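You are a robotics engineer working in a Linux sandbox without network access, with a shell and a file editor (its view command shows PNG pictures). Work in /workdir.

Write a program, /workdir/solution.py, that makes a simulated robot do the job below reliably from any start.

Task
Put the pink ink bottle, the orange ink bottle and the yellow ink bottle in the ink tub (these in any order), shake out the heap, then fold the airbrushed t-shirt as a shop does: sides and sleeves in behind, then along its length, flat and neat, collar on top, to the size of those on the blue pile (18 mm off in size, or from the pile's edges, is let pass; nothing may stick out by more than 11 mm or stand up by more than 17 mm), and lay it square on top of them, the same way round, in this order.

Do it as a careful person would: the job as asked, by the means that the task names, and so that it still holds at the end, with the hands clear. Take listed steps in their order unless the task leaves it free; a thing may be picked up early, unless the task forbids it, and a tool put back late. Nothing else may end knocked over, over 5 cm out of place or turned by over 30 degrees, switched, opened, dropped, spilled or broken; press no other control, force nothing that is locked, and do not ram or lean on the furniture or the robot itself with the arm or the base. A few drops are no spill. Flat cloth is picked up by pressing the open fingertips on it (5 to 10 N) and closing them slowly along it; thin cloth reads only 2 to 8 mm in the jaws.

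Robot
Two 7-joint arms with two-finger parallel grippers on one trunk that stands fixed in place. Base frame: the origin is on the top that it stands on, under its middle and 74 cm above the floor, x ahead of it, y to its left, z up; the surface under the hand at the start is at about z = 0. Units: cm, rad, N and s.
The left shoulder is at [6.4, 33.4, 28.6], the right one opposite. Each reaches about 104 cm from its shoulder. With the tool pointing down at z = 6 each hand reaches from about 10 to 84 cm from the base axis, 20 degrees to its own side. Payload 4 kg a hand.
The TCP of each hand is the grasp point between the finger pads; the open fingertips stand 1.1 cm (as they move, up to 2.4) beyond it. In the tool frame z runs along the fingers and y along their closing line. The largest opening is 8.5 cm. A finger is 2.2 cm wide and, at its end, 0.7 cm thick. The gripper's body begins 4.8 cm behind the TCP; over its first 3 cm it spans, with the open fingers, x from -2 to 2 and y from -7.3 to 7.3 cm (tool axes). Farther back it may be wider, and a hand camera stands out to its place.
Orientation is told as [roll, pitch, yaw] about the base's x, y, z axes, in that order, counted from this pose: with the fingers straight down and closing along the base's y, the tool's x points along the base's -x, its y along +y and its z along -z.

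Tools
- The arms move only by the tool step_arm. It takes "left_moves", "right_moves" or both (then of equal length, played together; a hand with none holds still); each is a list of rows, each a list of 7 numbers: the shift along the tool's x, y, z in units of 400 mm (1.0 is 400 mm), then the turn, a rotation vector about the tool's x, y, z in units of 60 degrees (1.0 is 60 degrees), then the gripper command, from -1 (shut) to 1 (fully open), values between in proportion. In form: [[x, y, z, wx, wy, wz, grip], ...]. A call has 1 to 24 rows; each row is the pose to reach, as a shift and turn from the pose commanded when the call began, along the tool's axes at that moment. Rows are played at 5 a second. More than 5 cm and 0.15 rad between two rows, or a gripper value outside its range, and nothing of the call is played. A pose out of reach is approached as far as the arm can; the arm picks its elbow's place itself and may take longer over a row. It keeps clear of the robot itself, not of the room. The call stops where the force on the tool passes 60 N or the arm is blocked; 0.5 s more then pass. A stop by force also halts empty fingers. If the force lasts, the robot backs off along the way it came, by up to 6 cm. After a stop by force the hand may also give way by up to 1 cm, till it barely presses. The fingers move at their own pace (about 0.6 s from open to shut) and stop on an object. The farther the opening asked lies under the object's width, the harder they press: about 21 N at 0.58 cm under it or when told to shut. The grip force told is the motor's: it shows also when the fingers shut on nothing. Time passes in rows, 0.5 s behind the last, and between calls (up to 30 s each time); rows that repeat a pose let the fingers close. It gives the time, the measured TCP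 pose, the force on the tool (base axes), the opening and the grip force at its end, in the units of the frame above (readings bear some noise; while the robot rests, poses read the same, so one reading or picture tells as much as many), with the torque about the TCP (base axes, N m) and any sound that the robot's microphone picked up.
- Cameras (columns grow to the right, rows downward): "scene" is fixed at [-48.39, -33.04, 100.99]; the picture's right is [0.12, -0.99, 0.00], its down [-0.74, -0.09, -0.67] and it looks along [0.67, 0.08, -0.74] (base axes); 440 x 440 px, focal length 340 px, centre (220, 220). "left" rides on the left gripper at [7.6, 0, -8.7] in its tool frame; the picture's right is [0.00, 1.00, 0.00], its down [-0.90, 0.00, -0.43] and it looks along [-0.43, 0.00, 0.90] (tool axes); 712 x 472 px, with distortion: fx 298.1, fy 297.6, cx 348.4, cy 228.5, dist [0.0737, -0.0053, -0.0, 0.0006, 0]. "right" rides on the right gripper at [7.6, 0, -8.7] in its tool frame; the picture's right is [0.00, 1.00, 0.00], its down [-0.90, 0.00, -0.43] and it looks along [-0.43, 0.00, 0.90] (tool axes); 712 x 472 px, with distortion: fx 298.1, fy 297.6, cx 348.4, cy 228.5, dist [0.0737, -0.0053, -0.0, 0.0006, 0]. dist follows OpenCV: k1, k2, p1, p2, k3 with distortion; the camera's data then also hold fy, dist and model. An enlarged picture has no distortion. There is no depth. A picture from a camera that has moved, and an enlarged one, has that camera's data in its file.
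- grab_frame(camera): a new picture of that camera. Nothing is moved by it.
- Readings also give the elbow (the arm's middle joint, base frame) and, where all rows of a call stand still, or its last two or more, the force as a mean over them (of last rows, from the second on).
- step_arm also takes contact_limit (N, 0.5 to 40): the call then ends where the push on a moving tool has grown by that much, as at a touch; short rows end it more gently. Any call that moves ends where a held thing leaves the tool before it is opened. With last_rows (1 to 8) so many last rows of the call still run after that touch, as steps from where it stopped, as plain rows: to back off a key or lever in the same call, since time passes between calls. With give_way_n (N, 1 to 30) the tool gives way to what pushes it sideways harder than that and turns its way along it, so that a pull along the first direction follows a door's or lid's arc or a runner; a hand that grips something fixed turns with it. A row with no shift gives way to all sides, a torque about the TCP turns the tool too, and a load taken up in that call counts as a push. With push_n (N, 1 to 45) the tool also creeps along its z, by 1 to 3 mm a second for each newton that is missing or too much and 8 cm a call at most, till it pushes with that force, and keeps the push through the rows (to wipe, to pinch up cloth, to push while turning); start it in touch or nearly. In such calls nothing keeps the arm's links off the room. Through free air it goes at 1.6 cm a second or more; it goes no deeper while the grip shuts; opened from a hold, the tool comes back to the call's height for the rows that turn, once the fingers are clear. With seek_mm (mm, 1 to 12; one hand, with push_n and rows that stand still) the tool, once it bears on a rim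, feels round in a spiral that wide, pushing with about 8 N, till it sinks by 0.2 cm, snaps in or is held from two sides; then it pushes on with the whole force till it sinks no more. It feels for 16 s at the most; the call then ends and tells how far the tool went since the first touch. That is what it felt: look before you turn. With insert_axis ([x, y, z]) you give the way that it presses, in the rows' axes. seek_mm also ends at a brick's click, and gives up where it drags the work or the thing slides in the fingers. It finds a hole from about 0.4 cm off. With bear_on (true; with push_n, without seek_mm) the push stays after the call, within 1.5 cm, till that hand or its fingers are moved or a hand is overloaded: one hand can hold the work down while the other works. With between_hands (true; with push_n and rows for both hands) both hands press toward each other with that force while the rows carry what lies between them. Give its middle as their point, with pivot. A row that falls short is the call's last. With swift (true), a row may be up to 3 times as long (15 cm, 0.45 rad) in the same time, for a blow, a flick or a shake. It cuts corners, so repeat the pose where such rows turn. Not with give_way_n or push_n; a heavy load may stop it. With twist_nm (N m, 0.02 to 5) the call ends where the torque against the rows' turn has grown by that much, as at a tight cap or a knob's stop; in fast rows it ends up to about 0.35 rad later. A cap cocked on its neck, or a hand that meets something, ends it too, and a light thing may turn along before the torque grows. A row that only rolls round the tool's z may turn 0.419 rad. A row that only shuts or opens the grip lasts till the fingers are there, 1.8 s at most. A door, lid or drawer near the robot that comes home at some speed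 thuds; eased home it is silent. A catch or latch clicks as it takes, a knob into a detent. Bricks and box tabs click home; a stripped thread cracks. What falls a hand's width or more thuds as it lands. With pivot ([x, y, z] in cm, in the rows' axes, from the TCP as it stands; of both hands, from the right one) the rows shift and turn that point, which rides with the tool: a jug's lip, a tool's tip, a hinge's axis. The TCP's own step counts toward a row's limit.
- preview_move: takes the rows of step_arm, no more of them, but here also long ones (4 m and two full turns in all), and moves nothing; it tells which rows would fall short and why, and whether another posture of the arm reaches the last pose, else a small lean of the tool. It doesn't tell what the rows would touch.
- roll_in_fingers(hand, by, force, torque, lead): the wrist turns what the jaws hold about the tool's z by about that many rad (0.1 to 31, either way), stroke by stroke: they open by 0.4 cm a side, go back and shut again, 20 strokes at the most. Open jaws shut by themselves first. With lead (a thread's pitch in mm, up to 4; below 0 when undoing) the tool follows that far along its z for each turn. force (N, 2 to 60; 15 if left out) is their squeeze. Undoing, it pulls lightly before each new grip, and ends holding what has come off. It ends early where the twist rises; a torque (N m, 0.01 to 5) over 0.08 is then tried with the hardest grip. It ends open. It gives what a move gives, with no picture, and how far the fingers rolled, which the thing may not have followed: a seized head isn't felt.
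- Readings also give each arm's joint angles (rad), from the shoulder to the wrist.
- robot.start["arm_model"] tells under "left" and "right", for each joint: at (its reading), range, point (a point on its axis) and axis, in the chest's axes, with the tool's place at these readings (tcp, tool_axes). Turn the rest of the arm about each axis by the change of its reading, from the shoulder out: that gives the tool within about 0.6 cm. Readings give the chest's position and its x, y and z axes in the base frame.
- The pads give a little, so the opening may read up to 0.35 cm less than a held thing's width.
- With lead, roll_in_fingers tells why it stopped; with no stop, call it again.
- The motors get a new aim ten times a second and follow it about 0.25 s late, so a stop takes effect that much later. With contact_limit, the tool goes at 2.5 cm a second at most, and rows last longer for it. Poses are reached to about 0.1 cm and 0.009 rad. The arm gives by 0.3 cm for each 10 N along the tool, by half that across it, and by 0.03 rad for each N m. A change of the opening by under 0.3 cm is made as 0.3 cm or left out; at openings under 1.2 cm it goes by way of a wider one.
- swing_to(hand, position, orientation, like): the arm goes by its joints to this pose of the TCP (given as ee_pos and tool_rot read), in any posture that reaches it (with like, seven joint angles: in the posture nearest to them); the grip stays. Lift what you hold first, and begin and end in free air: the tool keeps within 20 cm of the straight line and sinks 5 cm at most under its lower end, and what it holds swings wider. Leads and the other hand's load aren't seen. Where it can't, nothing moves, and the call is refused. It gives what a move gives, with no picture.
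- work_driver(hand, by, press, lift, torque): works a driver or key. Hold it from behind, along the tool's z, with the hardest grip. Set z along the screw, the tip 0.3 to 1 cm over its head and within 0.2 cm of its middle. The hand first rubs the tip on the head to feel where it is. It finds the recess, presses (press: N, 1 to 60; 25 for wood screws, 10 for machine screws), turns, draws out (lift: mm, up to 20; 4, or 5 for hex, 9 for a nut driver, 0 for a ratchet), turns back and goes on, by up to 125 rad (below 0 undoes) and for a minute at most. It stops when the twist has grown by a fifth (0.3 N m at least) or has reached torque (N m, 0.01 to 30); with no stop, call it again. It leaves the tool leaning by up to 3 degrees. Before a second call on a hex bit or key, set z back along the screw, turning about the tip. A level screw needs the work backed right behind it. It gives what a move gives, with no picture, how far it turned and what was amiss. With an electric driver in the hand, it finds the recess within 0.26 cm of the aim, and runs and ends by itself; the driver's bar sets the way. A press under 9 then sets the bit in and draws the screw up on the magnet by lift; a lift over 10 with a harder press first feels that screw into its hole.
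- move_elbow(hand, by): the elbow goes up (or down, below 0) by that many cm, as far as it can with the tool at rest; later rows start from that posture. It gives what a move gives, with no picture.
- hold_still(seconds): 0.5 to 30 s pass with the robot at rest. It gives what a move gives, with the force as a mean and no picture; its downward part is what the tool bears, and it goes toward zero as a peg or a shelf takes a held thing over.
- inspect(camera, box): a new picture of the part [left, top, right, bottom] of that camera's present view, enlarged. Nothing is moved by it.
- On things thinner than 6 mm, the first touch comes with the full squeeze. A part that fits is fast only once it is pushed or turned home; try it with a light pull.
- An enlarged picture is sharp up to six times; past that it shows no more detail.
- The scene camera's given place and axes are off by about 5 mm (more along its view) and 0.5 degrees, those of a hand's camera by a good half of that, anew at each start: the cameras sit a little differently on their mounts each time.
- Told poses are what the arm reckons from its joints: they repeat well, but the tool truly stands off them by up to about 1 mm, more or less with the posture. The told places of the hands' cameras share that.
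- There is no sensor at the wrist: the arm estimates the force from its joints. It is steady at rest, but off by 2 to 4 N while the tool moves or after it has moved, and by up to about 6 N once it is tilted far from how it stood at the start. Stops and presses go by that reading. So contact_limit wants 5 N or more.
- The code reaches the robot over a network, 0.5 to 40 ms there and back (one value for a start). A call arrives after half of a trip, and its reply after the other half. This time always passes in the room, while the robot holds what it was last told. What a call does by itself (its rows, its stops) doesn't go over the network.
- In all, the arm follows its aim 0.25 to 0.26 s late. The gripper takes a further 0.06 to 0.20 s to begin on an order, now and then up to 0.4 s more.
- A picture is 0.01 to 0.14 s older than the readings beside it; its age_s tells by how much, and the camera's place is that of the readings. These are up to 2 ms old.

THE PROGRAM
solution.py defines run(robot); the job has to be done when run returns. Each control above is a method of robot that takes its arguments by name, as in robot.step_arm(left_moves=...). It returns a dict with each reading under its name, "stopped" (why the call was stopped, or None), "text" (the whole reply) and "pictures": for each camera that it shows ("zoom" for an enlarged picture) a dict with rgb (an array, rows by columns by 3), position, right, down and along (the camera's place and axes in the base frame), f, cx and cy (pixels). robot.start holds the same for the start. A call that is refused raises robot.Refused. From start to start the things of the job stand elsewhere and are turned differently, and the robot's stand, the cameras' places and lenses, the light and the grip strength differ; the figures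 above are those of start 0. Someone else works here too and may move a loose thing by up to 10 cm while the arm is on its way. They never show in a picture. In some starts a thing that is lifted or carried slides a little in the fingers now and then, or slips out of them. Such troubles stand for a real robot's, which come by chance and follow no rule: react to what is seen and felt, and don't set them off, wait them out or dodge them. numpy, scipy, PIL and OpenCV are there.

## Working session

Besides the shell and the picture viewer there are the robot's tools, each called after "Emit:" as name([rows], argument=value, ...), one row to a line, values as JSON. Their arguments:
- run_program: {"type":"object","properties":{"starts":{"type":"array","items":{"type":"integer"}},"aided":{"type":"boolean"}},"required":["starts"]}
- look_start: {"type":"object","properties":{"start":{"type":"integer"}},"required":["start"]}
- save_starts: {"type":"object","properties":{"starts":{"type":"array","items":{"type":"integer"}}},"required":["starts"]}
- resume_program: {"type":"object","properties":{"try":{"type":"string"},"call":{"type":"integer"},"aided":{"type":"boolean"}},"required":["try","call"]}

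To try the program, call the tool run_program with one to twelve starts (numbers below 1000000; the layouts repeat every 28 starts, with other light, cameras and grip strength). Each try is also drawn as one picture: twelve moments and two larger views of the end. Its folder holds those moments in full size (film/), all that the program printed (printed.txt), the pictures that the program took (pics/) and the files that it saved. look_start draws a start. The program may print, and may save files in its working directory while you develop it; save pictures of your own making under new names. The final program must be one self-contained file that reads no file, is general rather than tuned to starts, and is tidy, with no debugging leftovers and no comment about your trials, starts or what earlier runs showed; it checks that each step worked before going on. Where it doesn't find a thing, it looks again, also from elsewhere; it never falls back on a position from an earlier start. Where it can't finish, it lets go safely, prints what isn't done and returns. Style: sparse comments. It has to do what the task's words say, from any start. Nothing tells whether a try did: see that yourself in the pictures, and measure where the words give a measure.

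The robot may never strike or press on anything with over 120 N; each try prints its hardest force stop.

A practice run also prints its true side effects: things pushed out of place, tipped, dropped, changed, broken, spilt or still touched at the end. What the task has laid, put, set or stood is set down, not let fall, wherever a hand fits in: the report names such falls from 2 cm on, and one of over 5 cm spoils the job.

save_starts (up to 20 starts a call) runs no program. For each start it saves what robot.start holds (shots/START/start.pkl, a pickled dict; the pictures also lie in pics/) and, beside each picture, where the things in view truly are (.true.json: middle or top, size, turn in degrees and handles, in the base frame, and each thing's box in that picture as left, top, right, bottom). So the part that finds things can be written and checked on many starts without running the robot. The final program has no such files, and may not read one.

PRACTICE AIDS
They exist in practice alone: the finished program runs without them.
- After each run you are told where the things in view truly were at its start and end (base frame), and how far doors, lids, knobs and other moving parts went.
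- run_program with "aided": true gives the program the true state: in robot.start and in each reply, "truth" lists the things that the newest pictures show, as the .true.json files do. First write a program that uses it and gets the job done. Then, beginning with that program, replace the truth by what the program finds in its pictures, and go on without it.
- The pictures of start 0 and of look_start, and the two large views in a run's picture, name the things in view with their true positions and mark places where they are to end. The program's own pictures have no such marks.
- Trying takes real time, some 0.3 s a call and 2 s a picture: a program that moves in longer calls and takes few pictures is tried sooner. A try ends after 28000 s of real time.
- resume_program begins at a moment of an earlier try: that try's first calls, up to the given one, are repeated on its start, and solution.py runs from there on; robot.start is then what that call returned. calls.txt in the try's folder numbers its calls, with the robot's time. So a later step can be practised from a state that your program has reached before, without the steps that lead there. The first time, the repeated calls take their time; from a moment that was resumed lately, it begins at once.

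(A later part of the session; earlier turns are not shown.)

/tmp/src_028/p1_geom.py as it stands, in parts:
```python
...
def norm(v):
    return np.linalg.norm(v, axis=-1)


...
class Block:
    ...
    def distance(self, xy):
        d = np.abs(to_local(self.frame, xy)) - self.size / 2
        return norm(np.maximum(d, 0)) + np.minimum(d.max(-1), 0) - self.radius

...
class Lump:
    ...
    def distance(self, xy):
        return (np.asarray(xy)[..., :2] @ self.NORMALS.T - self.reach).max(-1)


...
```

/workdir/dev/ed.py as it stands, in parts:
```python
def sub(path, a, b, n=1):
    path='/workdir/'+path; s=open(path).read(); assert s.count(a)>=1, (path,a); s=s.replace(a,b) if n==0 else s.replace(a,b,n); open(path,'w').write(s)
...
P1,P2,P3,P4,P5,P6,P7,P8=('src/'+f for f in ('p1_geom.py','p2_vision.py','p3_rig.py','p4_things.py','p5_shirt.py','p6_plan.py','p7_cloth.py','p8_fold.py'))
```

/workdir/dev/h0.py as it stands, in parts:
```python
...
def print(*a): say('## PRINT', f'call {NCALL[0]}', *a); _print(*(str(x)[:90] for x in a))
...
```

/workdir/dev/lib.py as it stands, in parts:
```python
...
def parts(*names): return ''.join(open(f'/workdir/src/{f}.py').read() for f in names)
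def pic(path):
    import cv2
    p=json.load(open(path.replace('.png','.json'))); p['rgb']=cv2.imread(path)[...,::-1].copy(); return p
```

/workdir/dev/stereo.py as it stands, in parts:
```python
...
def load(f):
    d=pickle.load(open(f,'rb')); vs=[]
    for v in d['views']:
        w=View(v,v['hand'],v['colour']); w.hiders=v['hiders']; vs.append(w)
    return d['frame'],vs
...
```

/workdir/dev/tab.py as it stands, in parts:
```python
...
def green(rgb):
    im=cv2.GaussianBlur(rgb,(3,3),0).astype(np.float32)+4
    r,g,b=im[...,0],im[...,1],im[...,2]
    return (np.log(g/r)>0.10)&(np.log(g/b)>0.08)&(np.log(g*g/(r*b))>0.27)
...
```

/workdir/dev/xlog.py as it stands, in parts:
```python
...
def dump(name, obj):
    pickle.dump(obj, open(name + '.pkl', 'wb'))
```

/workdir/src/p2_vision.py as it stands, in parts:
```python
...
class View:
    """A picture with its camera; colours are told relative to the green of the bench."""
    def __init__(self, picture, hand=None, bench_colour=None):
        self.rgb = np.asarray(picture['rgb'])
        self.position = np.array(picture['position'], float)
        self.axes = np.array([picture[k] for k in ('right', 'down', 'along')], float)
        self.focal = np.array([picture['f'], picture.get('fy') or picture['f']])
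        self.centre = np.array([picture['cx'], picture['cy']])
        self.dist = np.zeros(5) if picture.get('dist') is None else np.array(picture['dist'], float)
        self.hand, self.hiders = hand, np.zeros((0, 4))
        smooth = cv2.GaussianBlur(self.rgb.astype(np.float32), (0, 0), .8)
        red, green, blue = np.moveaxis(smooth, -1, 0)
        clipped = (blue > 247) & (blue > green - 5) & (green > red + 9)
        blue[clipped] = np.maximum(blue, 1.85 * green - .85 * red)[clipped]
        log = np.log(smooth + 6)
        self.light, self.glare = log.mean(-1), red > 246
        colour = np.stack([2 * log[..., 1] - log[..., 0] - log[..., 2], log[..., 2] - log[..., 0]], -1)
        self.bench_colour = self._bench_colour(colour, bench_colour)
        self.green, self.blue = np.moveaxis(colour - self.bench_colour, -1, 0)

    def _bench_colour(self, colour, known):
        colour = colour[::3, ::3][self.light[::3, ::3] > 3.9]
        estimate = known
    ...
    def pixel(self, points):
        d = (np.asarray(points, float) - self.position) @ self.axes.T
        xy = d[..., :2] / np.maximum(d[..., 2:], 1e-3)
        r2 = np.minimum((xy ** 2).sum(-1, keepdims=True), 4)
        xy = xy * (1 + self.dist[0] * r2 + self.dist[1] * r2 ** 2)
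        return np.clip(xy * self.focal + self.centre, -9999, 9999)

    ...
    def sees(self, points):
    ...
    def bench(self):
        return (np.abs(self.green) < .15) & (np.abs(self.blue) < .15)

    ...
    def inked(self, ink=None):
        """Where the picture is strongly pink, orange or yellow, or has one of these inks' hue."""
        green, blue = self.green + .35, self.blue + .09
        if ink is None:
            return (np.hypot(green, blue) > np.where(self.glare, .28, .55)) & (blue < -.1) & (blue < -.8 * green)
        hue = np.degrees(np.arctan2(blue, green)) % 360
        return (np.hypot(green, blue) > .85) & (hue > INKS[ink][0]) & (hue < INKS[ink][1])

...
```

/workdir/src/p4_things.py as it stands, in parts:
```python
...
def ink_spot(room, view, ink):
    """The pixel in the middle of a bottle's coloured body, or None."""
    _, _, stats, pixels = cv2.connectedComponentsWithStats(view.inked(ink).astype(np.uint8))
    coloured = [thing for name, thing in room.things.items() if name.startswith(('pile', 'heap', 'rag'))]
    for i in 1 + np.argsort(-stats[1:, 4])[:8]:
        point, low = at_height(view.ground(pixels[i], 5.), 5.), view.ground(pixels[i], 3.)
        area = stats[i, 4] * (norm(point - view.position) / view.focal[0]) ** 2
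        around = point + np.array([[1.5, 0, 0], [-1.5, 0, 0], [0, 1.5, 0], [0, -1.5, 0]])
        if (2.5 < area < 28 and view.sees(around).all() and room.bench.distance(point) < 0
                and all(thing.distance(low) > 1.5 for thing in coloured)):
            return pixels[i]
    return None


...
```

```bash
cd /workdir; ls runs | tail -15; cat dev/t_x.py dev/t_y.py dev/t_ov.py dev/lib.py dev/mk.sh dev/xlog.py; grep -n "##" runs/029_start36/log.txt | head -60 | cut -c1-260
```

```text
028_start26
028_start27
028_start4
029_start28
029_start29
029_start30
029_start31
029_start32
029_start35
029_start36
029_start38
029_start41
029_start45
029_start48
029_start52
from lib import *
import cv2, numpy as np
d=sys.argv[1]; calls=[int(x) for x in sys.argv[2:]]
files=[f for f in sorted(glob.glob(f'/workdir/runs/{d}/pics/*.png')) if not os.path.basename(f).startswith('000')]
G=[int(l[1:].split()[0]) for l in open(f'/workdir/runs/{d}/log.txt') if '] grab' in l or '] insp' in l]
ims=[]
for c in calls:
    i=int(np.searchsorted(G,c,'right'))-1; im=cv2.imread(files[i]); print(c,G[i],files[i]); im=cv2.resize(im,(712,472)); cv2.putText(im,str(G[i]),(5,20),0,.7,(0,255,255),2); ims.append(im)
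while len(ims)%2: ims.append(0*ims[0])
cv2.imwrite('/tmp/a.png',np.vstack([np.hstack(ims[i:i+2]) for i in range(0,len(ims),2)]))
from lib import *
exec(parts('p1_geom','p2_vision','p3_rig','p4_things'))
np.set_printoptions(precision=1, suppress=True, linewidth=200)
def room_of(path):
    d=pickle.load(open(path,'rb')); T={}
    for k,v in d.items():
        o=(Block if 'frame' in v else Lump).__new__(Block if 'frame' in v else Lump); o.__dict__.update(v); T[k]=o
    b=T.pop('bench'); r=Room(b,[1]); r.things.update(T); return r
d='/workdir/runs/'+sys.argv[1]; room=room_of(d+'/room.pkl')
files=[f for f in sorted(glob.glob(d+'/pics/*.png')) if not os.path.basename(f).startswith('000')]
G=[int(l[1:].split()[0]) for l in open(d+'/log.txt') if '] grab' in l]
for f,c in zip(files,G):
    if c>int(sys.argv[2]): break
    v=View(pic(f),'left' if 'left' in f else 'right'); out=[]
    for ink in INKS:
        px=ink_spot(room,v,ink); out.append(None if px is None else v.ground(px,5.))
    print(c,os.path.basename(f),*out)
from lib import *
exec(parts('p1_geom','p2_vision'))
d='/workdir/runs/'+sys.argv[1]
files=[f for f in sorted(glob.glob(d+'/pics/*.png')) if not os.path.basename(f).startswith('000')]
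G=[int(l[1:].split()[0]) for l in open(d+'/log.txt') if '] grab' in l or '] insp' in l]
rows=[]
for c in map(int,sys.argv[2:]):
    i=max(j for j,(g,f) in enumerate(zip(G,files)) if g<=c and ('left' in f or 'right' in f)); f=files[i]
    v=View(pic(f),'left'); m=np.stack([v.inked()*255,v.bench()*120,v.shirt_blue()*255],-1).astype(np.uint8)
    rows.append(np.hstack([v.rgb,m])[::1]); print(f,v.bench_colour, np.percentile(v.rgb.reshape(-1,3),99,axis=0))
cv2.imwrite('/tmp/a.png',np.vstack(rows)[...,::-1])
import pickle,time,json,sys,glob,re,os,ast
def parts(*names): return ''.join(open(f'/workdir/src/{f}.py').read() for f in names)
def pic(path):
    import cv2
    p=json.load(open(path.replace('.png','.json'))); p['rgb']=cv2.imread(path)[...,::-1].copy(); return p
#!/bin/bash
# usage: mk.sh "starts list" limit parts...
cd /workdir; S=$1; L=$2; shift; shift
cat "$@" > solution.py; echo "STARTS=[$S]; LIMIT=$L" >> solution.py; python -m py_compile solution.py && wc -l solution.py

import time, json, pickle, traceback, sys
T0 = time.time()
LOGF = None
def say(*a):
    global LOGF
    if LOGF is None: LOGF = open('log.txt', 'a')
    np.set_printoptions(precision=2, suppress=True, linewidth=200)
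    __import__("builtins").print(*a, file=LOGF, flush=True)
_call = Rig.call
NCALL = [0]
def _logged(self, tool, **a):
    r = _call(self, tool, **a); NCALL[0] += 1; l = self.reading
    n = max([len(v) for k, v in a.items() if k.endswith('_moves')] + [0])
    o = {k: v for k, v in a.items() if not k.endswith('_moves') and k not in ('like', 'orientation', 'position')}
    hs = [h for h in HANDS if h + '_moves' in a or a.get('hand') == h]
    say(f"[{NCALL[0]} t={l['t']:.1f} R={time.time()-T0:.0f}] {tool[:4]} {n or ''} {o or ''}", *[f"|{h[0]} {l[h+'_ee_pos']} F{l[h+'_force']} w{l[h+'_width']} e{np.round(l[h+'_elbow']).astype(int).tolist()}" for h in hs], ('STOP ' + r['stopped'][:110]) if r.get('stopped') else '')
    tx = r.get('text', '')
    if any(w in tx for w in ('short', 'sound', 'thud', 'reach')): say('   TEXT', ' | '.join(x for x in tx.split('\n') if any(w in x for w in ('short', 'sound', 'thud', 'reach')))[:300])
    return r
Rig.call = _logged
def truth(rig, name):
    return [t for t in rig.reading.get('truth', []) if t['name'] == name]
def dump(name, obj):
    pickle.dump(obj, open(name + '.pkl', 'wb'))
14:## ROOM 13 R=65
15:## R=67 call 13 bottle plan 6.4 yellow left 7 [ 28.42 -12.54   7.    -1.11   0.    -0.     6.  ] None
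18:## R=80 call 15 bottle plan 6.262352941176471 pink left 7 [ 10.36 -11.55   7.    -1.01   0.    -0.     6.  ] None
28:## tub held 24 [18.9   6.13  1.46] [18.91  6.35  1.45] [([19.1, 6.6, 0.4], -96.0)]
34:## R=128 call 29 bottle plan 3.42751901704024 yellow left 7 [ 18.02 -13.55   7.    -0.71   0.    -0.     6.  ] None
37:## R=133 call 31 bottle plan 6.4 orange left 7 [ 17.71 -13.31   7.    -1.32   0.    -0.     6.  ] None
48:## BOTTLE 41 orange [ 17.96 -12.49  -1.25] 3.6 [1.21] [([18.5, -13.2, 5.0], -112.0, 0)]
49:## R=171 call 41 bottle plan 6.4 yellow left 7 [ 28.69 -12.31   7.    -1.11   0.    -0.     6.  ] None
52:## R=182 call 43 bottle plan 6.4 yellow left 7 [ 18.02 -13.58   7.    -1.32   0.    -0.     6.  ] None
55:## R=188 call 45 bottle plan 6.4 yellow left 7 [ 28.65 -12.3    7.    -1.11   0.    -0.     6.  ] None
58:## R=194 call 47 bottle plan 6.4 yellow left 7 [ 18.1  -13.54   7.    -1.32   0.    -0.     6.  ] None
61:## R=200 call 49 bottle plan 6.4 yellow left 7 [ 28.61 -12.32   7.    -1.11   0.    -0.     6.  ] None
64:## R=207 call 51 bottle plan 6.4 yellow left 7 [ 18.05 -13.59   7.    -1.32   0.    -0.     6.  ] None
67:## R=215 call 53 bottle plan 6.4 yellow left 7 [ 28.61 -12.34   7.    -1.11   0.    -0.     6.  ] None
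70:## R=227 call 55 bottle plan 6.4 yellow left 7 [ 17.99 -13.54   7.    -1.32   0.    -0.     6.  ] None
73:## R=240 call 57 bottle plan 6.4 yellow left 7 [ 28.66 -12.32   7.    -1.11   0.    -0.     6.  ] None
76:## R=251 call 59 bottle plan 6.4 yellow left 7 [ 18.03 -13.58   7.    -1.32   0.    -0.     6.  ] None
79:## R=262 call 61 bottle plan 6.4 yellow left 7 [ 28.61 -12.33   7.    -1.11   0.    -0.     6.  ] None
82:## R=275 call 63 bottle plan 6.4 yellow left 7 [ 18.04 -13.59   7.    -1.32   0.    -0.     6.  ] None
85:## PRINT call 65 Stopped: the bottles are not all in the tub
86:## PRINT call 65 Not done: put the ink bottles in the tub; shake out the t-shirt, fold it and lay it neatly on the pile
```

```bash
cd /workdir/dev; python t_x.py 029_start36 15 31 41 45; cat > t_hue.py <<'E'
from lib import *
exec(parts('p1_geom','p2_vision','p3_rig','p4_things'))
np.set_printoptions(precision=2, suppress=True, linewidth=200)
# hue of each bottle's body in each hand picture, before any bottle is moved
for d in sys.argv[1:]:
    d='/workdir/runs/'+d
    L=open(d+'/log.txt').read().split('\n')
    K=int(d.split('start')[1])
    import json
    T=None
    for f in glob.glob(f'/workdir/shots/{K%28}/pics/*scene*.true.json'): T=json.load(open(f))
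    print(d, type(T), T if T is None else str(T)[:300]); break
E
python t_hue.py 029_start36; ls ../shots | head -50; ls ../runs/029_start36
```

```text
15 15 /workdir/runs/029_start36/pics/019_left.png
31 31 /workdir/runs/029_start36/pics/039_left.png
41 41 /workdir/runs/029_start36/pics/052_right.png
45 45 /workdir/runs/029_start36/pics/057_left.png
/workdir/runs/029_start36 <class 'dict'> {'time_s': 0.0, 'things': [{'name': 'pink ink bottle', 'centre': [10.4, -11.3, 5.0], 'size': [3.6, 3.6, 9.9], 'yaw': -115.0, 'tilt': 0, 'foot_top_z': [0.0, 9.9], 'box': [170, 279, 183, 309]}, {'name': 'ink tub inside', 'top': [19.1, 6.6, 0.4], 'size': [14.0, 12.0], 'yaw': -96.0}, {'name': 'orange in
0
1
10
11
12
13
14
15
16
17
18
19
2
20
21
22
23
24
25
26
27
3
4
5
6
7
8
9
calls.txt
film
film.png
log.txt
pics
printed.txt
room.pkl
solution.py
```

View /tmp/a.png

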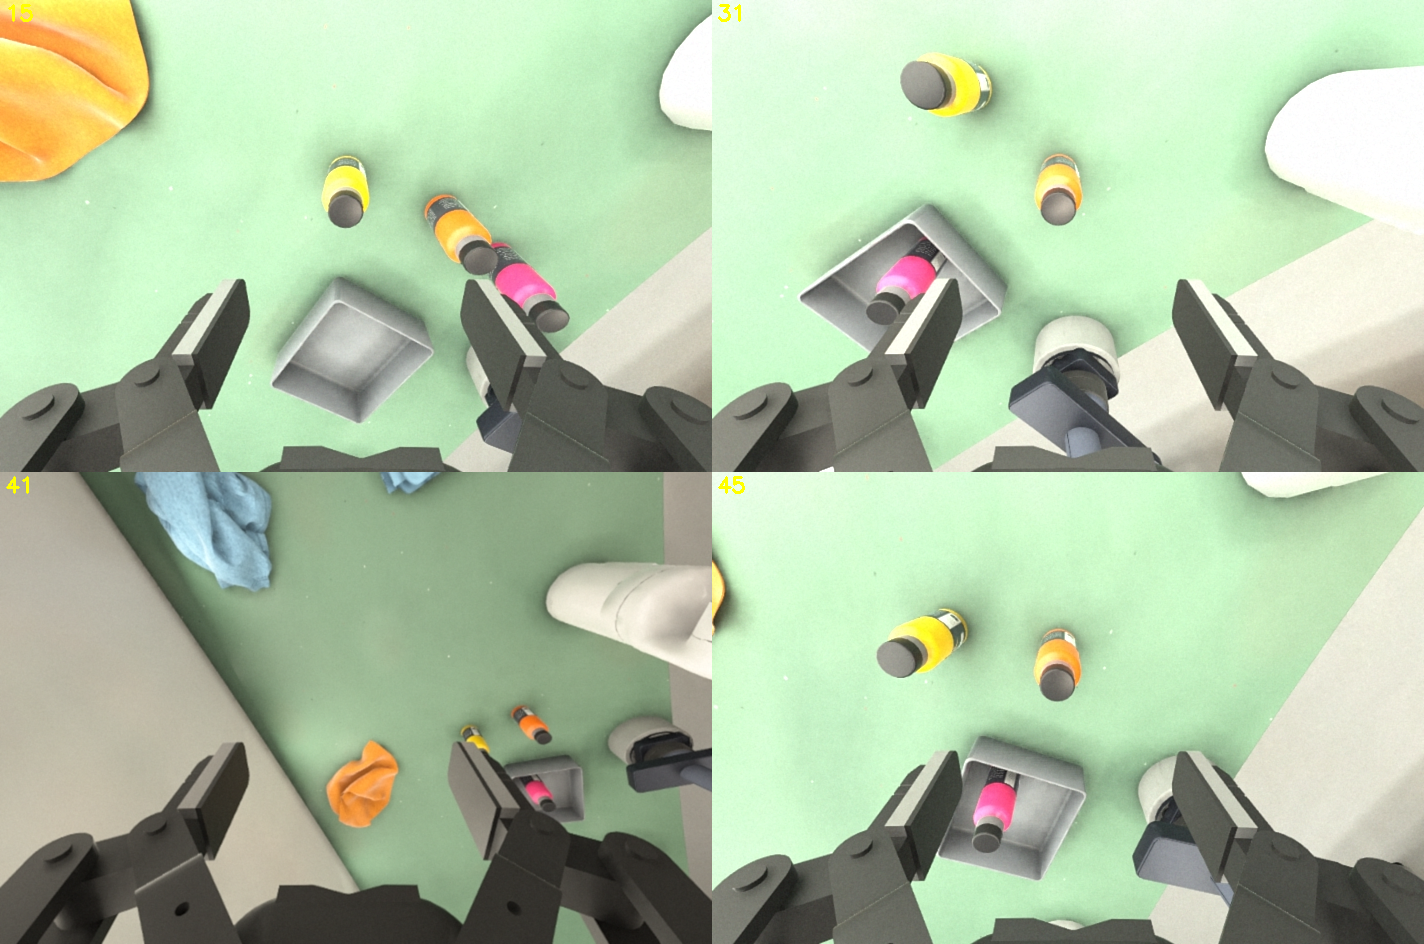

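```bash
cd /workdir/dev; cat > t_hue.py <<'E'
from lib import *
exec(parts('p1_geom','p2_vision','p3_rig','p4_things'))
np.set_printoptions(precision=0, suppress=True, linewidth=200)
rows=[]
for d in sorted(glob.glob('/workdir/runs/029*')+glob.glob('/workdir/runs/028*')):
    K=int(d.split('start')[1])
    T={t['name']:t for f in glob.glob(f'/workdir/shots/{K%28}/pics/*left*.true.json')+glob.glob(f'/workdir/shots/{K%28}/pics/*scene*.true.json')+glob.glob(f'/workdir/shots/{K%28}/pics/*right*.true.json') for t in json.load(open(f))['things']}
    files=[f for f in sorted(glob.glob(d+'/pics/*.png')) if not os.path.basename(f).startswith('000')]
    G=[int(l[1:].split()[0]) for l in open(d+'/log.txt') if '] grab' in l]
    for f,c in zip(files,G):
        if c>50: break
        if 'scene' in f: continue
        v=View(pic(f),'left')
        g,b=v.green+.35,v.blue+.09; hue=np.degrees(np.arctan2(b,g))%360; warm=(np.hypot(g,b)>.85)&(hue>250)&(hue<335)
        for ink in ('orange','yellow'):
            t=T.get(ink+' ink bottle')
            if not t: continue
            p=np.array([*t['centre'][:2],6.]); 
            if not v.sees(p[None])[0]: continue
            uv=v.pixel(p); r=2.2*v.focal[0]/norm(p-v.position)
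            m=np.zeros(hue.shape,np.uint8); cv2.circle(m,(int(uv[0]),int(uv[1])),int(r),1,-1); m=(m>0)&warm
            if m.sum()<.15*3.14*r*r: continue
            rows.append((K,ink,c,'L' if 'left' in f else 'R',m.sum(),v.glare[m].mean(),hue[m],v.glare[m],v.rgb[m]))
pickle.dump(rows,open('/tmp/hue.pkl','wb'))
for ink in ('orange','yellow'):
    print(ink)
    for K in sorted({r[0] for r in rows}):
      for cam in 'LR':
        R=[r for r in rows if r[0]==K and r[1]==ink and r[3]==cam]
        if not R: continue
        h=np.concatenate([r[6] for r in R]); gl=np.concatenate([r[7] for r in R]); rgb=np.concatenate([r[8] for r in R])
        print(K,cam,len(R),'plain',(~gl).sum(),np.percentile(h[~gl],[5,50,95]) if (~gl).sum()>10 else '', 'glare',gl.sum(),np.percentile(h[gl],[5,50,95]) if gl.sum()>10 else '', np.percentile(rgb[gl,1],[5,50,95]) if gl.sum()>10 else '')
E
python t_hue.py
```

```text
orange
0 L 4 plain 302 [268. 276. 281.] glare 1291 [278. 285. 287.] [146. 165. 189.]
0 R 1 plain 123 [265. 273. 279.] glare 646 [278. 287. 290.] [118. 145. 173.]
2 L 4 plain 2137 [267. 276. 281.] glare 674 [268. 278. 284.] [128. 142. 167.]
2 R 3 plain 448 [269. 275. 284.] glare 59 [269. 276. 280.] [142. 153. 178.]
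4 L 5 plain 1979 [269. 279. 284.] glare 287 [270. 279. 282.] [134. 148. 164.]
4 R 1 plain 394 [281. 308. 311.] glare 0  
10 L 7 plain 3803 [263. 276. 282.] glare 48 [264. 267. 277.] [123. 142. 157.]
13 L 5 plain 1396 [270. 277. 284.] glare 1495 [272. 281. 287.] [116. 131. 157.]
13 R 2 plain 274 [269. 275. 282.] glare 94 [271. 278. 284.] [121. 136. 160.]
14 L 5 plain 2721 [263. 274. 282.] glare 165 [265. 273. 281.] [129. 153. 169.]
14 R 1 plain 539 [262. 280. 282.] glare 1  
17 L 3 plain 795 [265. 278. 284.] glare 1105 [268. 279. 283.] [134. 146. 167.]
17 R 4 plain 2454 [267. 282. 286.] glare 535 [268. 276. 284.] [126. 139. 158.]
23 L 4 plain 1512 [269. 280. 284.] glare 379 [269. 277. 283.] [115. 127. 148.]
23 R 2 plain 342 [264. 276. 283.] glare 111 [267. 274. 281.] [132. 140. 164.]
24 L 4 plain 2716 [263. 275. 283.] glare 0  
24 R 1 plain 143 [260. 268. 273.] glare 5  
25 L 4 plain 2466 [266. 276. 282.] glare 101 [269. 279. 284.] [123. 134. 158.]
25 R 5 plain 386 [265. 277. 283.] glare 442 [273. 281. 284.] [117. 139. 165.]
26 L 5 plain 2728 [263. 276. 285.] glare 35 [260. 266. 274.] [126. 137. 147.]
26 R 2 plain 123 [265. 273. 280.] glare 323 [271. 277. 286.] [130. 146. 161.]
27 L 6 plain 2904 [267. 278. 285.] glare 231 [269. 285. 288.] [128. 153. 176.]
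27 R 2 plain 197 [267. 281. 285.] glare 0  
28 L 7 plain 1127 [267. 279. 286.] glare 4726 [269. 283. 288.] [127. 144. 170.]
28 R 1 plain 121 [267. 283. 285.] glare 86 [271. 278. 285.] [120. 130. 149.]
29 L 5 plain 1888 [264. 275. 284.] glare 435 [266. 270. 282.] [148. 164. 173.]
29 R 2 plain 1644 [265. 278. 284.] glare 0  
30 L 3 plain 1636 [264. 276. 284.] glare 410 [266. 276. 284.] [122. 137. 166.]
30 R 2 plain 505 [261. 276. 284.] glare 0  
31 L 4 plain 2009 [270. 278. 287.] glare 65 [269. 272. 277.] [137. 147. 161.]
31 R 2 plain 400 [268. 276. 282.] glare 46 [271. 275. 281.] [120. 136. 152.]
32 L 3 plain 67 [263. 273. 282.] glare 1209 [277. 283. 284.] [136. 157. 171.]
32 R 2 plain 241 [264. 274. 281.] glare 904 [276. 283. 285.] [130. 154. 179.]
35 L 6 plain 3916 [262. 278. 286.] glare 199 [263. 270. 280.] [117. 130. 148.]
36 L 12 plain 189 [264. 286. 294.] glare 5859 [285. 301. 309.] [149. 197. 227.]
36 R 1 plain 23 [269. 276. 286.] glare 60 [274. 280. 286.] [123. 140. 161.]
38 L 3 plain 2110 [264. 278. 286.] glare 0  
38 R 1 plain 133 [263. 272. 281.] glare 0  
41 L 2 plain 1222 [267. 278. 285.] glare 617 [269. 278. 283.] [117. 133. 155.]
41 R 2 plain 270 [263. 279. 284.] glare 230 [268. 275. 283.] [122. 136. 153.]
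45 L 3 plain 1359 [262. 277. 284.] glare 0  
45 R 2 plain 2572 [264. 278. 285.] glare 0  
48 L 3 plain 1790 [266. 278. 284.] glare 55 [264. 270. 278.] [130. 145. 155.]
48 R 2 plain 414 [264. 279. 282.] glare 129 [267. 273. 281.] [124. 139. 154.]
52 L 5 plain 1657 [267. 277. 286.] glare 1780 [272. 281. 288.] [117. 133. 158.]
yellow
0 L 2 plain 1525 [306. 309. 311.] glare 441 [310. 314. 315.] [219. 251. 255.]
2 L 4 plain 2120 [305. 309. 311.] glare 298 [308. 311. 313.] [220. 237. 255.]
2 R 2 plain 206 [304. 308. 311.] glare 0  
4 L 4 plain 1591 [307. 311. 313.] glare 2  
10 L 6 plain 2785 [304. 308. 310.] glare 14 [305. 306. 307.] [222. 228. 235.]
10 R 4 plain 2273 [304. 308. 310.] glare 0  
13 L 3 plain 1104 [306. 310. 312.] glare 1377 [309. 311. 316.] [197. 210. 245.]
13 R 5 plain 2096 [307. 310. 311.] glare 341 [308. 311. 313.] [211. 225. 239.]
14 L 7 plain 4412 [303. 307. 309.] glare 119 [304. 307. 309.] [225. 233. 245.]
14 R 1 plain 108 [300. 303. 306.] glare 0  
17 L 4 plain 1094 [305. 309. 310.] glare 530 [307. 309. 310.] [225. 235. 248.]
23 L 4 plain 1696 [305. 308. 310.] glare 309 [307. 309. 312.] [191. 206. 228.]
23 R 2 plain 671 [305. 309. 310.] glare 17 [310. 310. 312.] [230. 235. 247.]
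24 L 5 plain 3893 [305. 308. 310.] glare 0  
24 R 1 plain 194 [305. 307. 309.] glare 0  
25 L 2 plain 1823 [306. 309. 310.] glare 0  
25 R 7 plain 2305 [306. 309. 311.] glare 329 [309. 311. 316.] [211. 230. 252.]
26 L 5 plain 3106 [304. 309. 311.] glare 0  
26 R 3 plain 1085 [305. 309. 310.] glare 352 [308. 311. 314.] [210. 232. 253.]
27 L 5 plain 3407 [305. 308. 310.] glare 95 [307. 309. 310.] [224. 236. 244.]
28 L 4 plain 642 [306. 309. 311.] glare 1099 [309. 312. 314.] [218. 236. 255.]
29 L 3 plain 1147 [304. 308. 310.] glare 373 [306. 308. 309.] [237. 243. 251.]
29 R 1 plain 172 [305. 308. 310.] glare 0  
30 L 3 plain 1839 [304. 309. 310.] glare 40 [308. 309. 310.] [225. 234. 238.]
31 L 6 plain 4170 [307. 310. 311.] glare 228 [309. 310. 312.] [221. 228. 241.]
31 R 3 plain 1515 [307. 310. 311.] glare 44 [310. 311. 312.] [211. 224. 232.]
32 L 4 plain 532 [304. 308. 312.] glare 904 [310. 315. 316.] [217. 250. 255.]
35 L 4 plain 3089 [304. 308. 310.] glare 16 [305. 306. 307.] [205. 208. 211.]
35 R 1 plain 77 [302. 304. 306.] glare 0  
36 L 14 plain 515 [304. 313. 318.] glare 6857 [311. 316. 317.] [224. 254. 255.]
38 L 6 plain 4488 [305. 309. 311.] glare 0  
38 R 3 plain 1673 [304. 308. 310.] glare 7  
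41 L 5 plain 3698 [269. 309. 311.] glare 1687 [271. 309. 314.] [117. 212. 244.]
41 R 4 plain 1570 [306. 309. 311.] glare 179 [308. 309. 311.] [207. 216. 231.]
45 L 3 plain 1498 [304. 308. 310.] glare 0  
48 L 7 plain 4226 [269. 308. 310.] glare 328 [306. 308. 309.] [217. 226. 240.]
48 R 4 plain 1481 [305. 309. 310.] glare 367 [307. 309. 311.] [209. 221. 240.]
52 L 5 plain 2070 [306. 310. 311.] glare 1536 [308. 311. 315.] [196. 218. 243.]
```

```bash
cd /workdir; cp -r src /tmp/src_029; cat dev/ed.py; cd dev; cat > /tmp/e1.py <<'E'
import sys; sys.path.insert(0,'/workdir/dev')
from ed import *
sub(P2, """        self.green, self.blue = np.moveaxis(colour - self.bench_colour, -1, 0)
""", """        self.green, self.blue = np.moveaxis(colour - self.bench_colour, -1, 0)
        # Overexposed orange has the hue of yellow, but less green in it than the bench has.
        self.pale_orange = self.glare & (green < .92 * np.median(np.append(green[self.bench()], 0)))
""")
sub(P2, """        hue = np.degrees(np.arctan2(blue, green)) % 360
""", """        hue = np.minimum(np.degrees(np.arctan2(blue, green)) % 360, np.where(self.pale_orange, 290, 360))
""")
sub(P4, """    for i in 1 + np.argsort(-stats[1:, 4])[:8]:
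""", """    spots = []
    for i in 1 + np.argsort(-stats[1:, 4])[:8]:
""")
sub(P4, """            return pixels[i]
    return None
""", """            astray = min(room.things[ink].distance(point), 12.) if ink in room.things else 0.
            spots.append((area - .7 * astray, i))
    return pixels[max(spots)[1]] if spots else None
""")
E
python /tmp/e1.py; python t_y.py 029_start36 65
```

```text
def sub(path, a, b, n=1):
    path='/workdir/'+path; s=open(path).read(); assert s.count(a)>=1, (path,a); s=s.replace(a,b) if n==0 else s.replace(a,b,n); open(path,'w').write(s)
def between(path, a, b, new):
    path='/workdir/'+path; s=open(path).read(); i=s.index(a); j=s.index(b,i) if b else len(s); open(path,'w').write(s[:i]+new+s[j:])
P1,P2,P3,P4,P5,P6,P7,P8=('src/'+f for f in ('p1_geom.py','p2_vision.py','p3_rig.py','p4_things.py','p5_shirt.py','p6_plan.py','p7_cloth.py','p8_fold.py'))
2 002_left.png None [ 18.5 -13.5] [ 29.2 -12.3]
3 003_right.png None None None
5 006_left.png None None [ 28.3 -12.1]
7 008_right.png None None None
11 014_left.png None None None
13 016_left.png [ 10.8 -11.3] [ 18.6 -12.9] [ 28.5 -12.1]
15 019_left.png None [ 18.5 -13.8] [ 28.4 -13.4]
17 021_left.png [ 10.3 -12.3] [ 17.5 -13.8] [ 28.5 -12.5]
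24 030_left.png None None None
29 037_left.png [20.5  1.5] None None
31 039_left.png None None [ 28.2 -13. ]
33 042_left.png [20.4  2.6] [ 17.9 -14.2] [ 28.5 -12.7]
35 045_left.png [20.4  1.7] None [ 28.3 -12.4]
37 047_left.png None [ 18.4 -13.2] [ 29.2 -11.8]
39 050_left.png [21.   2.1] [ 18.8 -13.4] [ 29.2 -12.5]
41 052_right.png None [ 18.5 -14.5] None
43 055_left.png [20.2  2.5] [ 18.5 -13.8] [ 28.4 -13.4]
45 057_left.png [20.4  2.7] [ 17.9 -14.2] [ 28.5 -12.6]
47 060_left.png [20.2  2.6] [ 18.5 -13.8] [ 28.5 -13.4]
49 062_left.png [20.4  2.7] [ 17.9 -14.2] [ 28.5 -12.7]
51 065_left.png [20.2  2.5] [ 18.6 -13.8] [ 28.5 -13.4]
53 067_left.png [20.4  2.6] [ 17.9 -14.2] [ 28.5 -12.7]
55 070_left.png [20.2  2.5] [ 18.5 -13.8] [ 28.4 -13.4]
57 072_left.png [20.4  2.7] [ 17.9 -14.2] [ 28.5 -12.7]
59 075_left.png [20.2  2.5] [ 18.5 -13.8] [ 28.4 -13.4]
61 077_left.png [20.4  2.6] [ 17.9 -14.2] [ 28.4 -12.7]
63 080_left.png [20.2  2.4] [ 18.5 -13.8] [ 28.4 -13.4]
65 082_left.png [20.4  2.6] [ 17.8 -14.2] [ 28.4 -12.7]
```

```bash
cd /workdir; grep -n "" runs/029_start41/log.txt | sed -n '/\[14[0-9] /,$p' | cut -c1-330 | head -120
```

```text
270:[140 t=378.5 R=2062] grab  {'camera': 'scene'} 
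271:## LOOK 6 call 140 R=2062 area 574 score 44 print 0 frame [ -6.12 -44.7    0.34] {'own_corners': [[18.1, -17.2, 0.2], [29.3, -39.3, 2.5], [37.1, -48.6, 0.1], [26.8, -22.2, 0.1]], 'neck': [34.9, -36.0, 1.4], 'lies_open': 0.3, 'top_z': 5.4, 'size': None}
272:## R=2062 call 140 did line
273:## R=2062 call 140 unplanned plan_first_fold (1, 0) the shirt is not open yet
274:## R=2062 call 140 unplanned plan_first_fold (-1, 0) the shirt is not open yet
275:## R=2066 call 140 lay chord 10.495760538596713 [ 19.5  -32.     3.14] [-41.   39.5] 55.0 {'left': array([20.46, -9.3 ,  2.22, -1.6 ,  0.  ,  0.  ,  4.  ]), 'right': array([ 37.35, -48.09,   2.22,  -1.43,  -0.  ,   0.  ,   4.  ])}
276:[141 t=386.1 R=2073] step 10  |l [20.38, -9.34, 11.24] F[0.9, 0.4, 1.4] w4.06 e[14, 12, 64] 
277:[142 t=389.2 R=2077] step 8  |r [37.31, -48.08, 11.01] F[0.4, -0.5, -1.0] w4.06 e[23, -35, 67] 
278:[143 t=391.2 R=2079] swin  {'hand': 'right'} |r [37.42, -48.15, 11.11] F[0.1, -0.2, 0.0] w4.06 e[21, -40, 67] 
279:[144 t=391.2 R=2080] grab  {'camera': 'left'} 
280:[145 t=392.6 R=2086] step 3  |l [20.41, -9.29, 3.39] F[0.7, 0.9, 3.3] w4.06 e[16, 8, 61] |r [37.28, -48.03, 3.41] F[0.9, 0.0, -1.1] w4.06 e[27, -43, 64] 
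281:[146 t=400.5 R=2196] step 9  |l [20.51, -9.53, 2.71] F[-0.2, 0.4, 12.0] w0.7 e[16, 7, 60] |r [37.33, -48.08, 2.61] F[0.1, -0.2, 8.5] w0.47 e[28, -44, 63] 
282:[147 t=401.7 R=2220] step 1  |l [20.45, -9.26, 3.67] F[-1.1, 2.0, 0.2] w0.62 e[16, 8, 61] |r [37.31, -48.06, 3.65] F[1.0, 0.4, -1.1] w0.31 e[27, -43, 64] 
283:[148 t=406.3 R=2290] step 20  |l [59.45, -10.0, 46.33] F[-2.3, 0.4, 1.3] w0.62 e[22, 21, 65] |r [59.66, -52.93, 46.52] F[0.1, 1.0, 0.0] w0.31 e[23, -39, 67] 
284:[149 t=409.7 R=2334] step 14 {'contact_limit': 5} |l [59.15, -4.49, 46.37] F[0.2, -0.8, 1.5] w0.0 e[20, 25, 67] |r [59.5, -59.59, 46.29] F[0.4, 0.5, -1.3] w0.31 e[25, -42, 65] STOP stopped in row 14 (left hand): the held thing left the tool; the commanded pose is now the measured one
285:## PRINT call 149 Looking at the shirt again: stopped in row 14 (left hand): the held thing left the tool; the commanded pose is now the measured one
286:[150 t=410.7 R=2348] step 2  |l [59.14, -4.5, 46.38] F[0.0, -0.8, 1.4] w0.0 e[20, 25, 67] 
287:[151 t=412.8 R=2367] step 5  |l [59.15, -4.5, 46.36] F[0.1, -0.8, 1.6] w8.5 e[20, 25, 67] 
288:[152 t=415.3 R=2384] step 2  |r [59.49, -59.6, 46.29] F[0.1, 0.8, -1.3] w0.31 e[25, -42, 65] 
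289:[153 t=417.2 R=2403] step 7  |r [59.52, -59.66, 14.6] F[0.4, 0.3, -1.6] w0.31 e[29, -44, 62] 
290:[154 t=422.2 R=2443] step 22 {'contact_limit': 7} |r [59.52, -59.66, 3.46] F[0.9, 1.0, -0.9] w0.31 e[34, -47, 57] 
291:[155 t=424.7 R=2474] step 7  |r [59.49, -59.6, 15.56] F[1.1, 0.5, -0.9] w8.5 e[28, -43, 63] 
292:[156 t=429.0 R=2479] step 11  |r [13.41, -75.41, 26.02] F[1.1, 1.3, 0.1] w8.5 e[4, -46, 68] 
293:[157 t=432.0 R=2483] step 12  |l [28.09, -23.85, 50.01] F[-1.0, 0.7, 1.3] w8.5 e[6, 11, 65] 
294:[158 t=432.0 R=2484] grab  {'camera': 'left'} 
295:[159 t=432.0 R=2485] grab  {'camera': 'scene'} 
296:[160 t=435.7 R=2490] step 6  |l [18.37, 1.42, 50.06] F[0.3, 0.7, 0.8] w8.5 e[13, 45, 68] 
297:[161 t=439.6 R=2495] step 13  |r [30.01, -25.35, 45.43] F[0.6, 1.6, -0.9] w8.5 e[2, -10, 64] 
298:[162 t=445.4 R=2502] swin  {'hand': 'right'} |r [30.1, -25.35, 45.49] F[-0.1, 0.6, -1.4] w8.5 e[-4, -36, 69] 
299:[163 t=446.5 R=2503] step 3  |r [34.02, -13.8, 49.93] F[0.1, 0.9, -0.4] w8.5 e[8, -33, 71] 
300:[164 t=446.5 R=2504] grab  {'camera': 'right'} 
301:[165 t=452.8 R=2512] step 20  |l [66.87, 33.23, 50.05] F[-0.6, -0.5, 2.5] w8.5 e[28, 49, 60] 
302:[166 t=460.4 R=2520] swin  {'hand': 'left'} |l [66.95, 33.12, 50.06] F[-2.3, -0.1, 0.4] w8.5 e[27, 38, 65] 
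303:[167 t=464.3 R=2525] step 15  |l [11.92, 66.76, 49.65] F[-0.4, 0.2, 1.6] w8.5 e[6, 34, 71] 
304:[168 t=464.3 R=2526] grab  {'camera': 'left'} 
305:[169 t=469.5 R=2534] step 14  |r [18.5, -64.66, 49.93] F[0.3, 0.1, -0.5] w8.5 e[7, -34, 71] 
306:[170 t=469.5 R=2535] grab  {'camera': 'right'} 
307:[171 t=471.7 R=2538] step 4  |l [13.46, 75.49, 49.78] F[-0.4, -1.2, 1.0] w8.5 e[7, 36, 71] 
308:[172 t=471.7 R=2540] grab  {'camera': 'left'} 
309:[173 t=471.7 R=2542] grab  {'camera': 'scene'} 
310:Traceback (most recent call last):
311:  File "solution.py", line 2286, in shake_out
312:    held = self.open_further(held, history)
313:  File "solution.py", line 2123, in open_further
314:    self.lay_down(lay, shake=True, span=span)
315:    ~~~~~~~~~~~~~^^^^^^^^^^^^^^^^^^^^^^^^^^^^
316:  File "solution.py", line 1941, in lay_down
317:    self.stretch(lay, span)
318:    ~~~~~~~~~~~~^^^^^^^^^^^
319:  File "solution.py", line 1912, in stretch
320:    if rig.play(rig.script(*now).to(wide, .5), contact_limit=5):
321:       ~~~~~~~~^^^^^^^^^^^^^^^^^^^^^^^^^^^^^^^^^^^^^^^^^^^^^^^^
322:  File "solution.py", line 665, in play
323:    raise Slipped(stopped)
324:<run_path>.Slipped: stopped in row 14 (left hand): the held thing left the tool; the commanded pose is now the measured one
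325:
326:During handling of the above exception, another exception occurred:
327:
328:Traceback (most recent call last):
329:  File "solution.py", line 2866, in run
330:    try: body(robot)
331:         ~~~~^^^^^^^
332:  File "solution.py", line 2745, in run
333:    if Folder(rig).fold_and_stack():
334:       ~~~~~~~~~~~~~~~~~~~~~~~~~~^^
335:  File "solution.py", line 2178, in fold_and_stack
336:    strip = self.fold_sides(self.shake_out(history))
337:                            ~~~~~~~~~~~~~~^^^^^^^^^
338:  File "solution.py", line 2289, in shake_out
339:    self.look(self.free_hands())
340:    ~~~~~~~~~^^^^^^^^^^^^^^^^^^^
341:  File "solution.py", line 2843, in _look2
342:    _look(self, near, z); t = shirt_truth(self.rig); m = self.match
343:    ~~~~~^^^^^^^^^^^^^^^
344:  File "solution.py", line 1847, in look
345:    self.match = self.shirt.match()
346:                 ~~~~~~~~~~~~~~~~^^
347:  File "solution.py", line 1383, in match
348:    best = frames[score.argmax()]
349:                  ~~~~~~~~~~~~^^
350:ValueError: attempt to get argmax of an empty sequence
351:
```

```bash
cd /workdir/dev; python - <<'E'
from ed import *
sub(P2,"return (np.hypot(green, blue) > .85) & (hue","return (np.hypot(green, blue) > np.where(self.glare, .6, .85)) & (hue")
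E
python t_y.py 029_start36 37; cat fake.py rep.py t_pipe.py
```

```text
2 002_left.png None [ 18.3 -13.6] [ 29.  -12.6]
3 003_right.png None None None
5 006_left.png None None [ 28.4 -12.1]
7 008_right.png None None None
11 014_left.png None None None
13 016_left.png [ 10.7 -11.4] [ 18.5 -12.9] [ 28.7 -12.1]
15 019_left.png None [ 18.4 -13.7] [ 28.6 -13.3]
17 021_left.png [ 10.4 -12. ] [ 17.6 -13.9] [ 28.6 -12.5]
24 030_left.png None None None
29 037_left.png [20.6  1.7] None None
31 039_left.png None [ 18.3 -14.6] [ 28.3 -13. ]
33 042_left.png [20.5  2.8] [ 17.9 -14.2] [ 28.7 -12.7]
35 045_left.png [20.4  1.8] [ 17.7 -12.7] [ 28.4 -12.4]
37 047_left.png None [ 18.3 -13.3] [ 29.  -12.2]
"""kinematic stand-in for catching Python errors"""
import pickle, json, sys, os, numpy as np, time
from scipy.spatial.transform import Rotation
class Refused(Exception): pass
class Fake:
    Refused = Refused
    def __init__(s, k):
        s.start = pickle.load(open(f'/workdir/shots/{k}/start.pkl', 'rb'))
        T = {}
        for c in ('scene', 'left', 'right'):
            for x in json.load(open(f'/workdir/shots/{k}/pics/000_{c}.true.json'))['things']: T[x['name']] = x
        s.start['truth'] = list(T.values())
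        s.r = {a: b for a, b in s.start.items() if a != 'pictures'}; s.r['stopped'] = None
    def axes(s, h): return Rotation.from_euler('xyz', s.r[h + '_tool_rot']).as_matrix() * [-1, 1, -1]
    def step_arm(s, **a):
        for h in ('left', 'right'):
            if h + '_moves' in a:
                m = np.array(a[h + '_moves']); assert 1 <= len(m) <= 24
                k = 3 if a.get('swift') else 1
                R = Rotation.from_rotvec(np.vstack([[0, 0, 0], m[:, 3:6] * np.pi / 3]))
                d = np.linalg.norm(np.diff(np.vstack([[0, 0, 0], m[:, :3] * 40]), axis=0), axis=1).max(); t = (R[:-1].inv() * R[1:]).magnitude().max()
                if d > 5 * k or t > .15 * k: raise Refused(f'row too long {d} {t}')
                A = s.axes(h)
                s.r[h + '_ee_pos'] = (np.array(s.r[h + '_ee_pos']) + A @ m[-1, :3] * 40).round(2).tolist()
                s.r[h + '_tool_rot'] = Rotation.from_matrix(A @ R[-1].as_matrix() * [-1, 1, -1]).as_euler('xyz').tolist()
                s.r[h + '_width'] = max(round((m[-1, 6] + 1) * 4.25, 2), .4); n = len(m)
        s.r['t'] += .2 * n + .5
        return dict(s.r)
    def swing_to(s, hand, position, orientation, like=None):
        s.r[hand+"_ee_pos"]=position; s.r[hand+"_tool_rot"]=orientation; return dict(s.r)
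    def hold_still(s, seconds): s.r['t'] += seconds; return dict(s.r)
    def grab_frame(s, camera): return dict(s.r, pictures={camera: s.start['pictures'][camera]})
    def inspect(s, camera, box): return dict(s.r, pictures={'zoom': s.start['pictures'][camera]})
if __name__ == '__main__':
    k = int(sys.argv[1]); d = f'/tmp/fake_start{k}'; os.makedirs(d, exist_ok=True); os.chdir(d)
    if os.path.exists('log.txt'): os.remove('log.txt')
    g = {}; exec(compile(open('/workdir/solution.py').read(), 'solution.py', 'exec'), g); g['run'](Fake(k))
"""replay of logged looks"""
import sys; sys.path.insert(0,'/workdir/dev')
from lib import *
def note(*a):
    if os.environ.get('N'): print('  note',*a)
exec(parts(*sorted(f[:-3] for f in os.listdir('/workdir/src') if f.endswith('.py')))); exec(open('/workdir/dev/off.py').read())
np.set_printoptions(precision=1,suppress=True,linewidth=200); TUB_SPOTS=np.array([[-3.4,-2.4],[3.4,-2.4],[0,2.6]])
def shirt_of(d):
    g=Grid(d['outline'],20,.3); m=cv2.fillPoly(np.zeros(g.xy.shape[:2],np.uint8),[np.round((d['outline']-g.origin)/g.cell)[:,::-1].astype(np.int32)],1)>0
    sh=Shirt.__new__(Shirt); Shape.__init__(sh,g,m); sp=product(*(np.arange(a,b,2.) for a,b in zip(sh.outline.min(0),sh.outline.max(0)))); sh.samples=sp[sh.depth(sp)>0]; sh.printed=d['printed']; return sh
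def looks(run,s):
    for f in sorted(glob.glob(f'/workdir/runs/{run}_start{s}/x[0-9]*.pkl')):
        d=pickle.load(open(f,'rb')); d['name']=f'{s}.{int(os.path.basename(f)[1:3])}'; d['png']=f.replace('.pkl','_look.png'); yield d
def folder(run,s):
    class R: start=pickle.load(open(f'/workdir/shots/{s%28}/start.pkl','rb'))
    rig=Rig(R); d=pickle.load(open(f'/workdir/runs/{run}_start{s}/room.pkl' if run else f'/workdir/rooms/{s}.pkl','rb')); T={}
    for k,v in d.items():
        o=(Block if 'frame' in v else Lump).__new__(Block if 'frame' in v else Lump); o.__dict__.update(v); T[k]=o
    b=T.pop('bench'); side=np.sign(to_local(b.frame,T['heap'].xy)[1]); rig.room=room=Room(b,[side]); room.things.update(T)
    for i,k in zip(INKS,TUB_SPOTS): room.things[i]=standing(to_world(room.things['tub'].frame,k))
    heap=room.things['heap'].xy; l=heading(b.frame[2]); l=l*np.sign((heap-b.xy)@l); n=perp(heading(b.frame[2]))*side; o=b.xy+l*b.size[0]/2+n*b.size[1]/2
    rig.W=lambda a,bb:o-a*l-bb*n; rig.tab=lambda p:np.stack([(o-np.asarray(p)[...,:2])@l,(o-np.asarray(p)[...,:2])@n],-1); rig.l=l
    Folder.look=lambda s,*n:None; Folder.see_pile=lambda s,*a:s.room.things['pile']
    return rig,Folder(rig)
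def overlay(d,m=None,marks=(),text='',cell=240):
    im=cv2.imread(d['png'])[...,::-1].copy(); c=(d['outline'].max(0)+d['outline'].min(0))/2; n=im.shape[0]
    im=cv2.medianBlur(im,5)
    def dot(p,col,r=0): i=n-1-((np.array(p[:2])-c+36)/.3).round().astype(int); cv2.circle(im,(int(i[1]),int(i[0])),r,col,-1)
    if m is not None:
        for p,f in zip(to_world(m.frame,PATTERN.outline),m.fits): dot(p,(0,255,0) if f>.5 else (255,255,255),int(f>.5))
    t=d['truth']
    if t:
        for k,p in enumerate(t['own_corners']+[t['neck']]): dot(p,[(0,0,0),(0,0,0),(255,255,0),(255,255,0),(255,0,255)][k],2)
    for p in marks: dot(p,(255,0,0),4)
    im[:15]=0; cv2.putText(im,d['name']+' '+text,(2,11),0,.4,(255,255,0),1); return im
import sys; sys.path.insert(0,'/workdir/dev')
from rep import *
def outline_of(poly,frame,printed=True):
    o=resampled(to_world(frame,poly),.5); return dict(outline=o,printed=to_world(frame,PRINT_AT+product(np.arange(-6,6,.3),np.arange(-6,6,.3))) if printed else np.zeros((0,2)))
FULL=np.vstack([HALF_SHIRT,HALF_SHIRT[-2:0:-1]*[1,-1]])
def put(f,poly,frame,printed=False):
    f.shirt=shirt_of(outline_of(poly,frame,printed)); f.shirt.z=.5; f.match=Match(f.shirt,frame)
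def rect(b): return np.array([[1,1],[-1,1],[-1,-1],[1,-1]])*b.size/2
for s in map(int,sys.argv[1:]):
    t0=time.time(); rig,f=folder(None,s); T=lambda fr:f'({rig.tab(fr)[0]:.0f},{rig.tab(fr)[1]:.0f},{np.degrees(angle(rig.tab(to_world(fr,[1,0]))-rig.tab(fr))):.0f})'
    print(f'== {s} init {time.time()-t0:.0f}s L',rig.tab(SHOULDER['left']),'R',rig.tab(SHOULDER['right']),'work',T(f.work.frame),f.hand_order,{k[0][0]+str(k[1]):float(round(v,1)) for k,v in f.prospects.items()},f'{f.rate_work_place(f.work,0)[0]:.1f}',flush=True)
    # open shirts: where a side lay would put them, both ways round
    for side in (1,-1):
        held=np.array([HEM_CORNER+[1.4,-1.4],SHOULDER_SEAM+[-2,-.6]]); F=lay_frame(*held); fp=footprint_of(F,4.)
        frames,base=places(f.reach,fp*[1,side,1]); e=f.reach.of_pair(frames,to_local(F,fold_line(-1))*[1,side],side*(np.pi/2-F[2]),to_local(F,held)*[1,side],hands=['left' if side>0 else 'right'])
        i=(np.minimum(e,5)+base).argmax(); S=shifted(frames[i],to_local(F,[0,0])*[1,side],-side*F[2]); put(f,FULL,S,True); t0=time.time(); out=f' open {T(S)}'
        try:
            sc,lay=f.plan_first_fold(-side,-99); m=side
            F=lay_frame(*fold_line(1)); S=shifted(lay.frame,to_local(F,[0,-1.5])*[1,m],-m*F[2]); out+=f' fold1 {lay.score:.1f} {T(S)} run {-lay.way[0,0]:.0f}'
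            half=FULL.copy(); half[:,1]=np.minimum(half[:,1]*m,10.8)*m; half=np.array([p for p,q in zip(half,FULL) if q[1]*m<18]); put(f,half,S)
            sd,cr,flat=f.creased_side(); p=best_of(f.plan_side_fold,[(sd,cr)]); out+=f' side {p and round(p[0],1)}'
            strip=Block(shifted(cr,[24.2,-sd*f.width/2]),[48.5,21.3],3); f.slide=lambda k,*a:f.rig.aim.update({h:x[-1] for h,x in k.items()})
            def sf(fr,l):
                global out; b=Block(fr,[48.5,21.3] if l>35 else [23.6,22],3); put(f,rect(b),fr); out+=f'>{T(fr)}'; return b
            f.see_folded=sf; out+=' strip'; strip,_=f.bring(sf(strip.frame,48),f.strip_routes,f.plan_length_fold); out+=f' len {f.plan_length_fold(strip)[0]:.1f} packet'
            pk,_=f.bring(sf(shifted(strip.frame,[12.3,0]),24),f.packet_routes,f.plan_onto_pile); sc,lay=f.plan_onto_pile(pk); out+=f' onto {sc:.1f} turn {lay.turn:.1f}'
        except Failed as e: out+=f' FAILED {e}'
        print(out,f'{time.time()-t0:.0f}s',flush=True)
```

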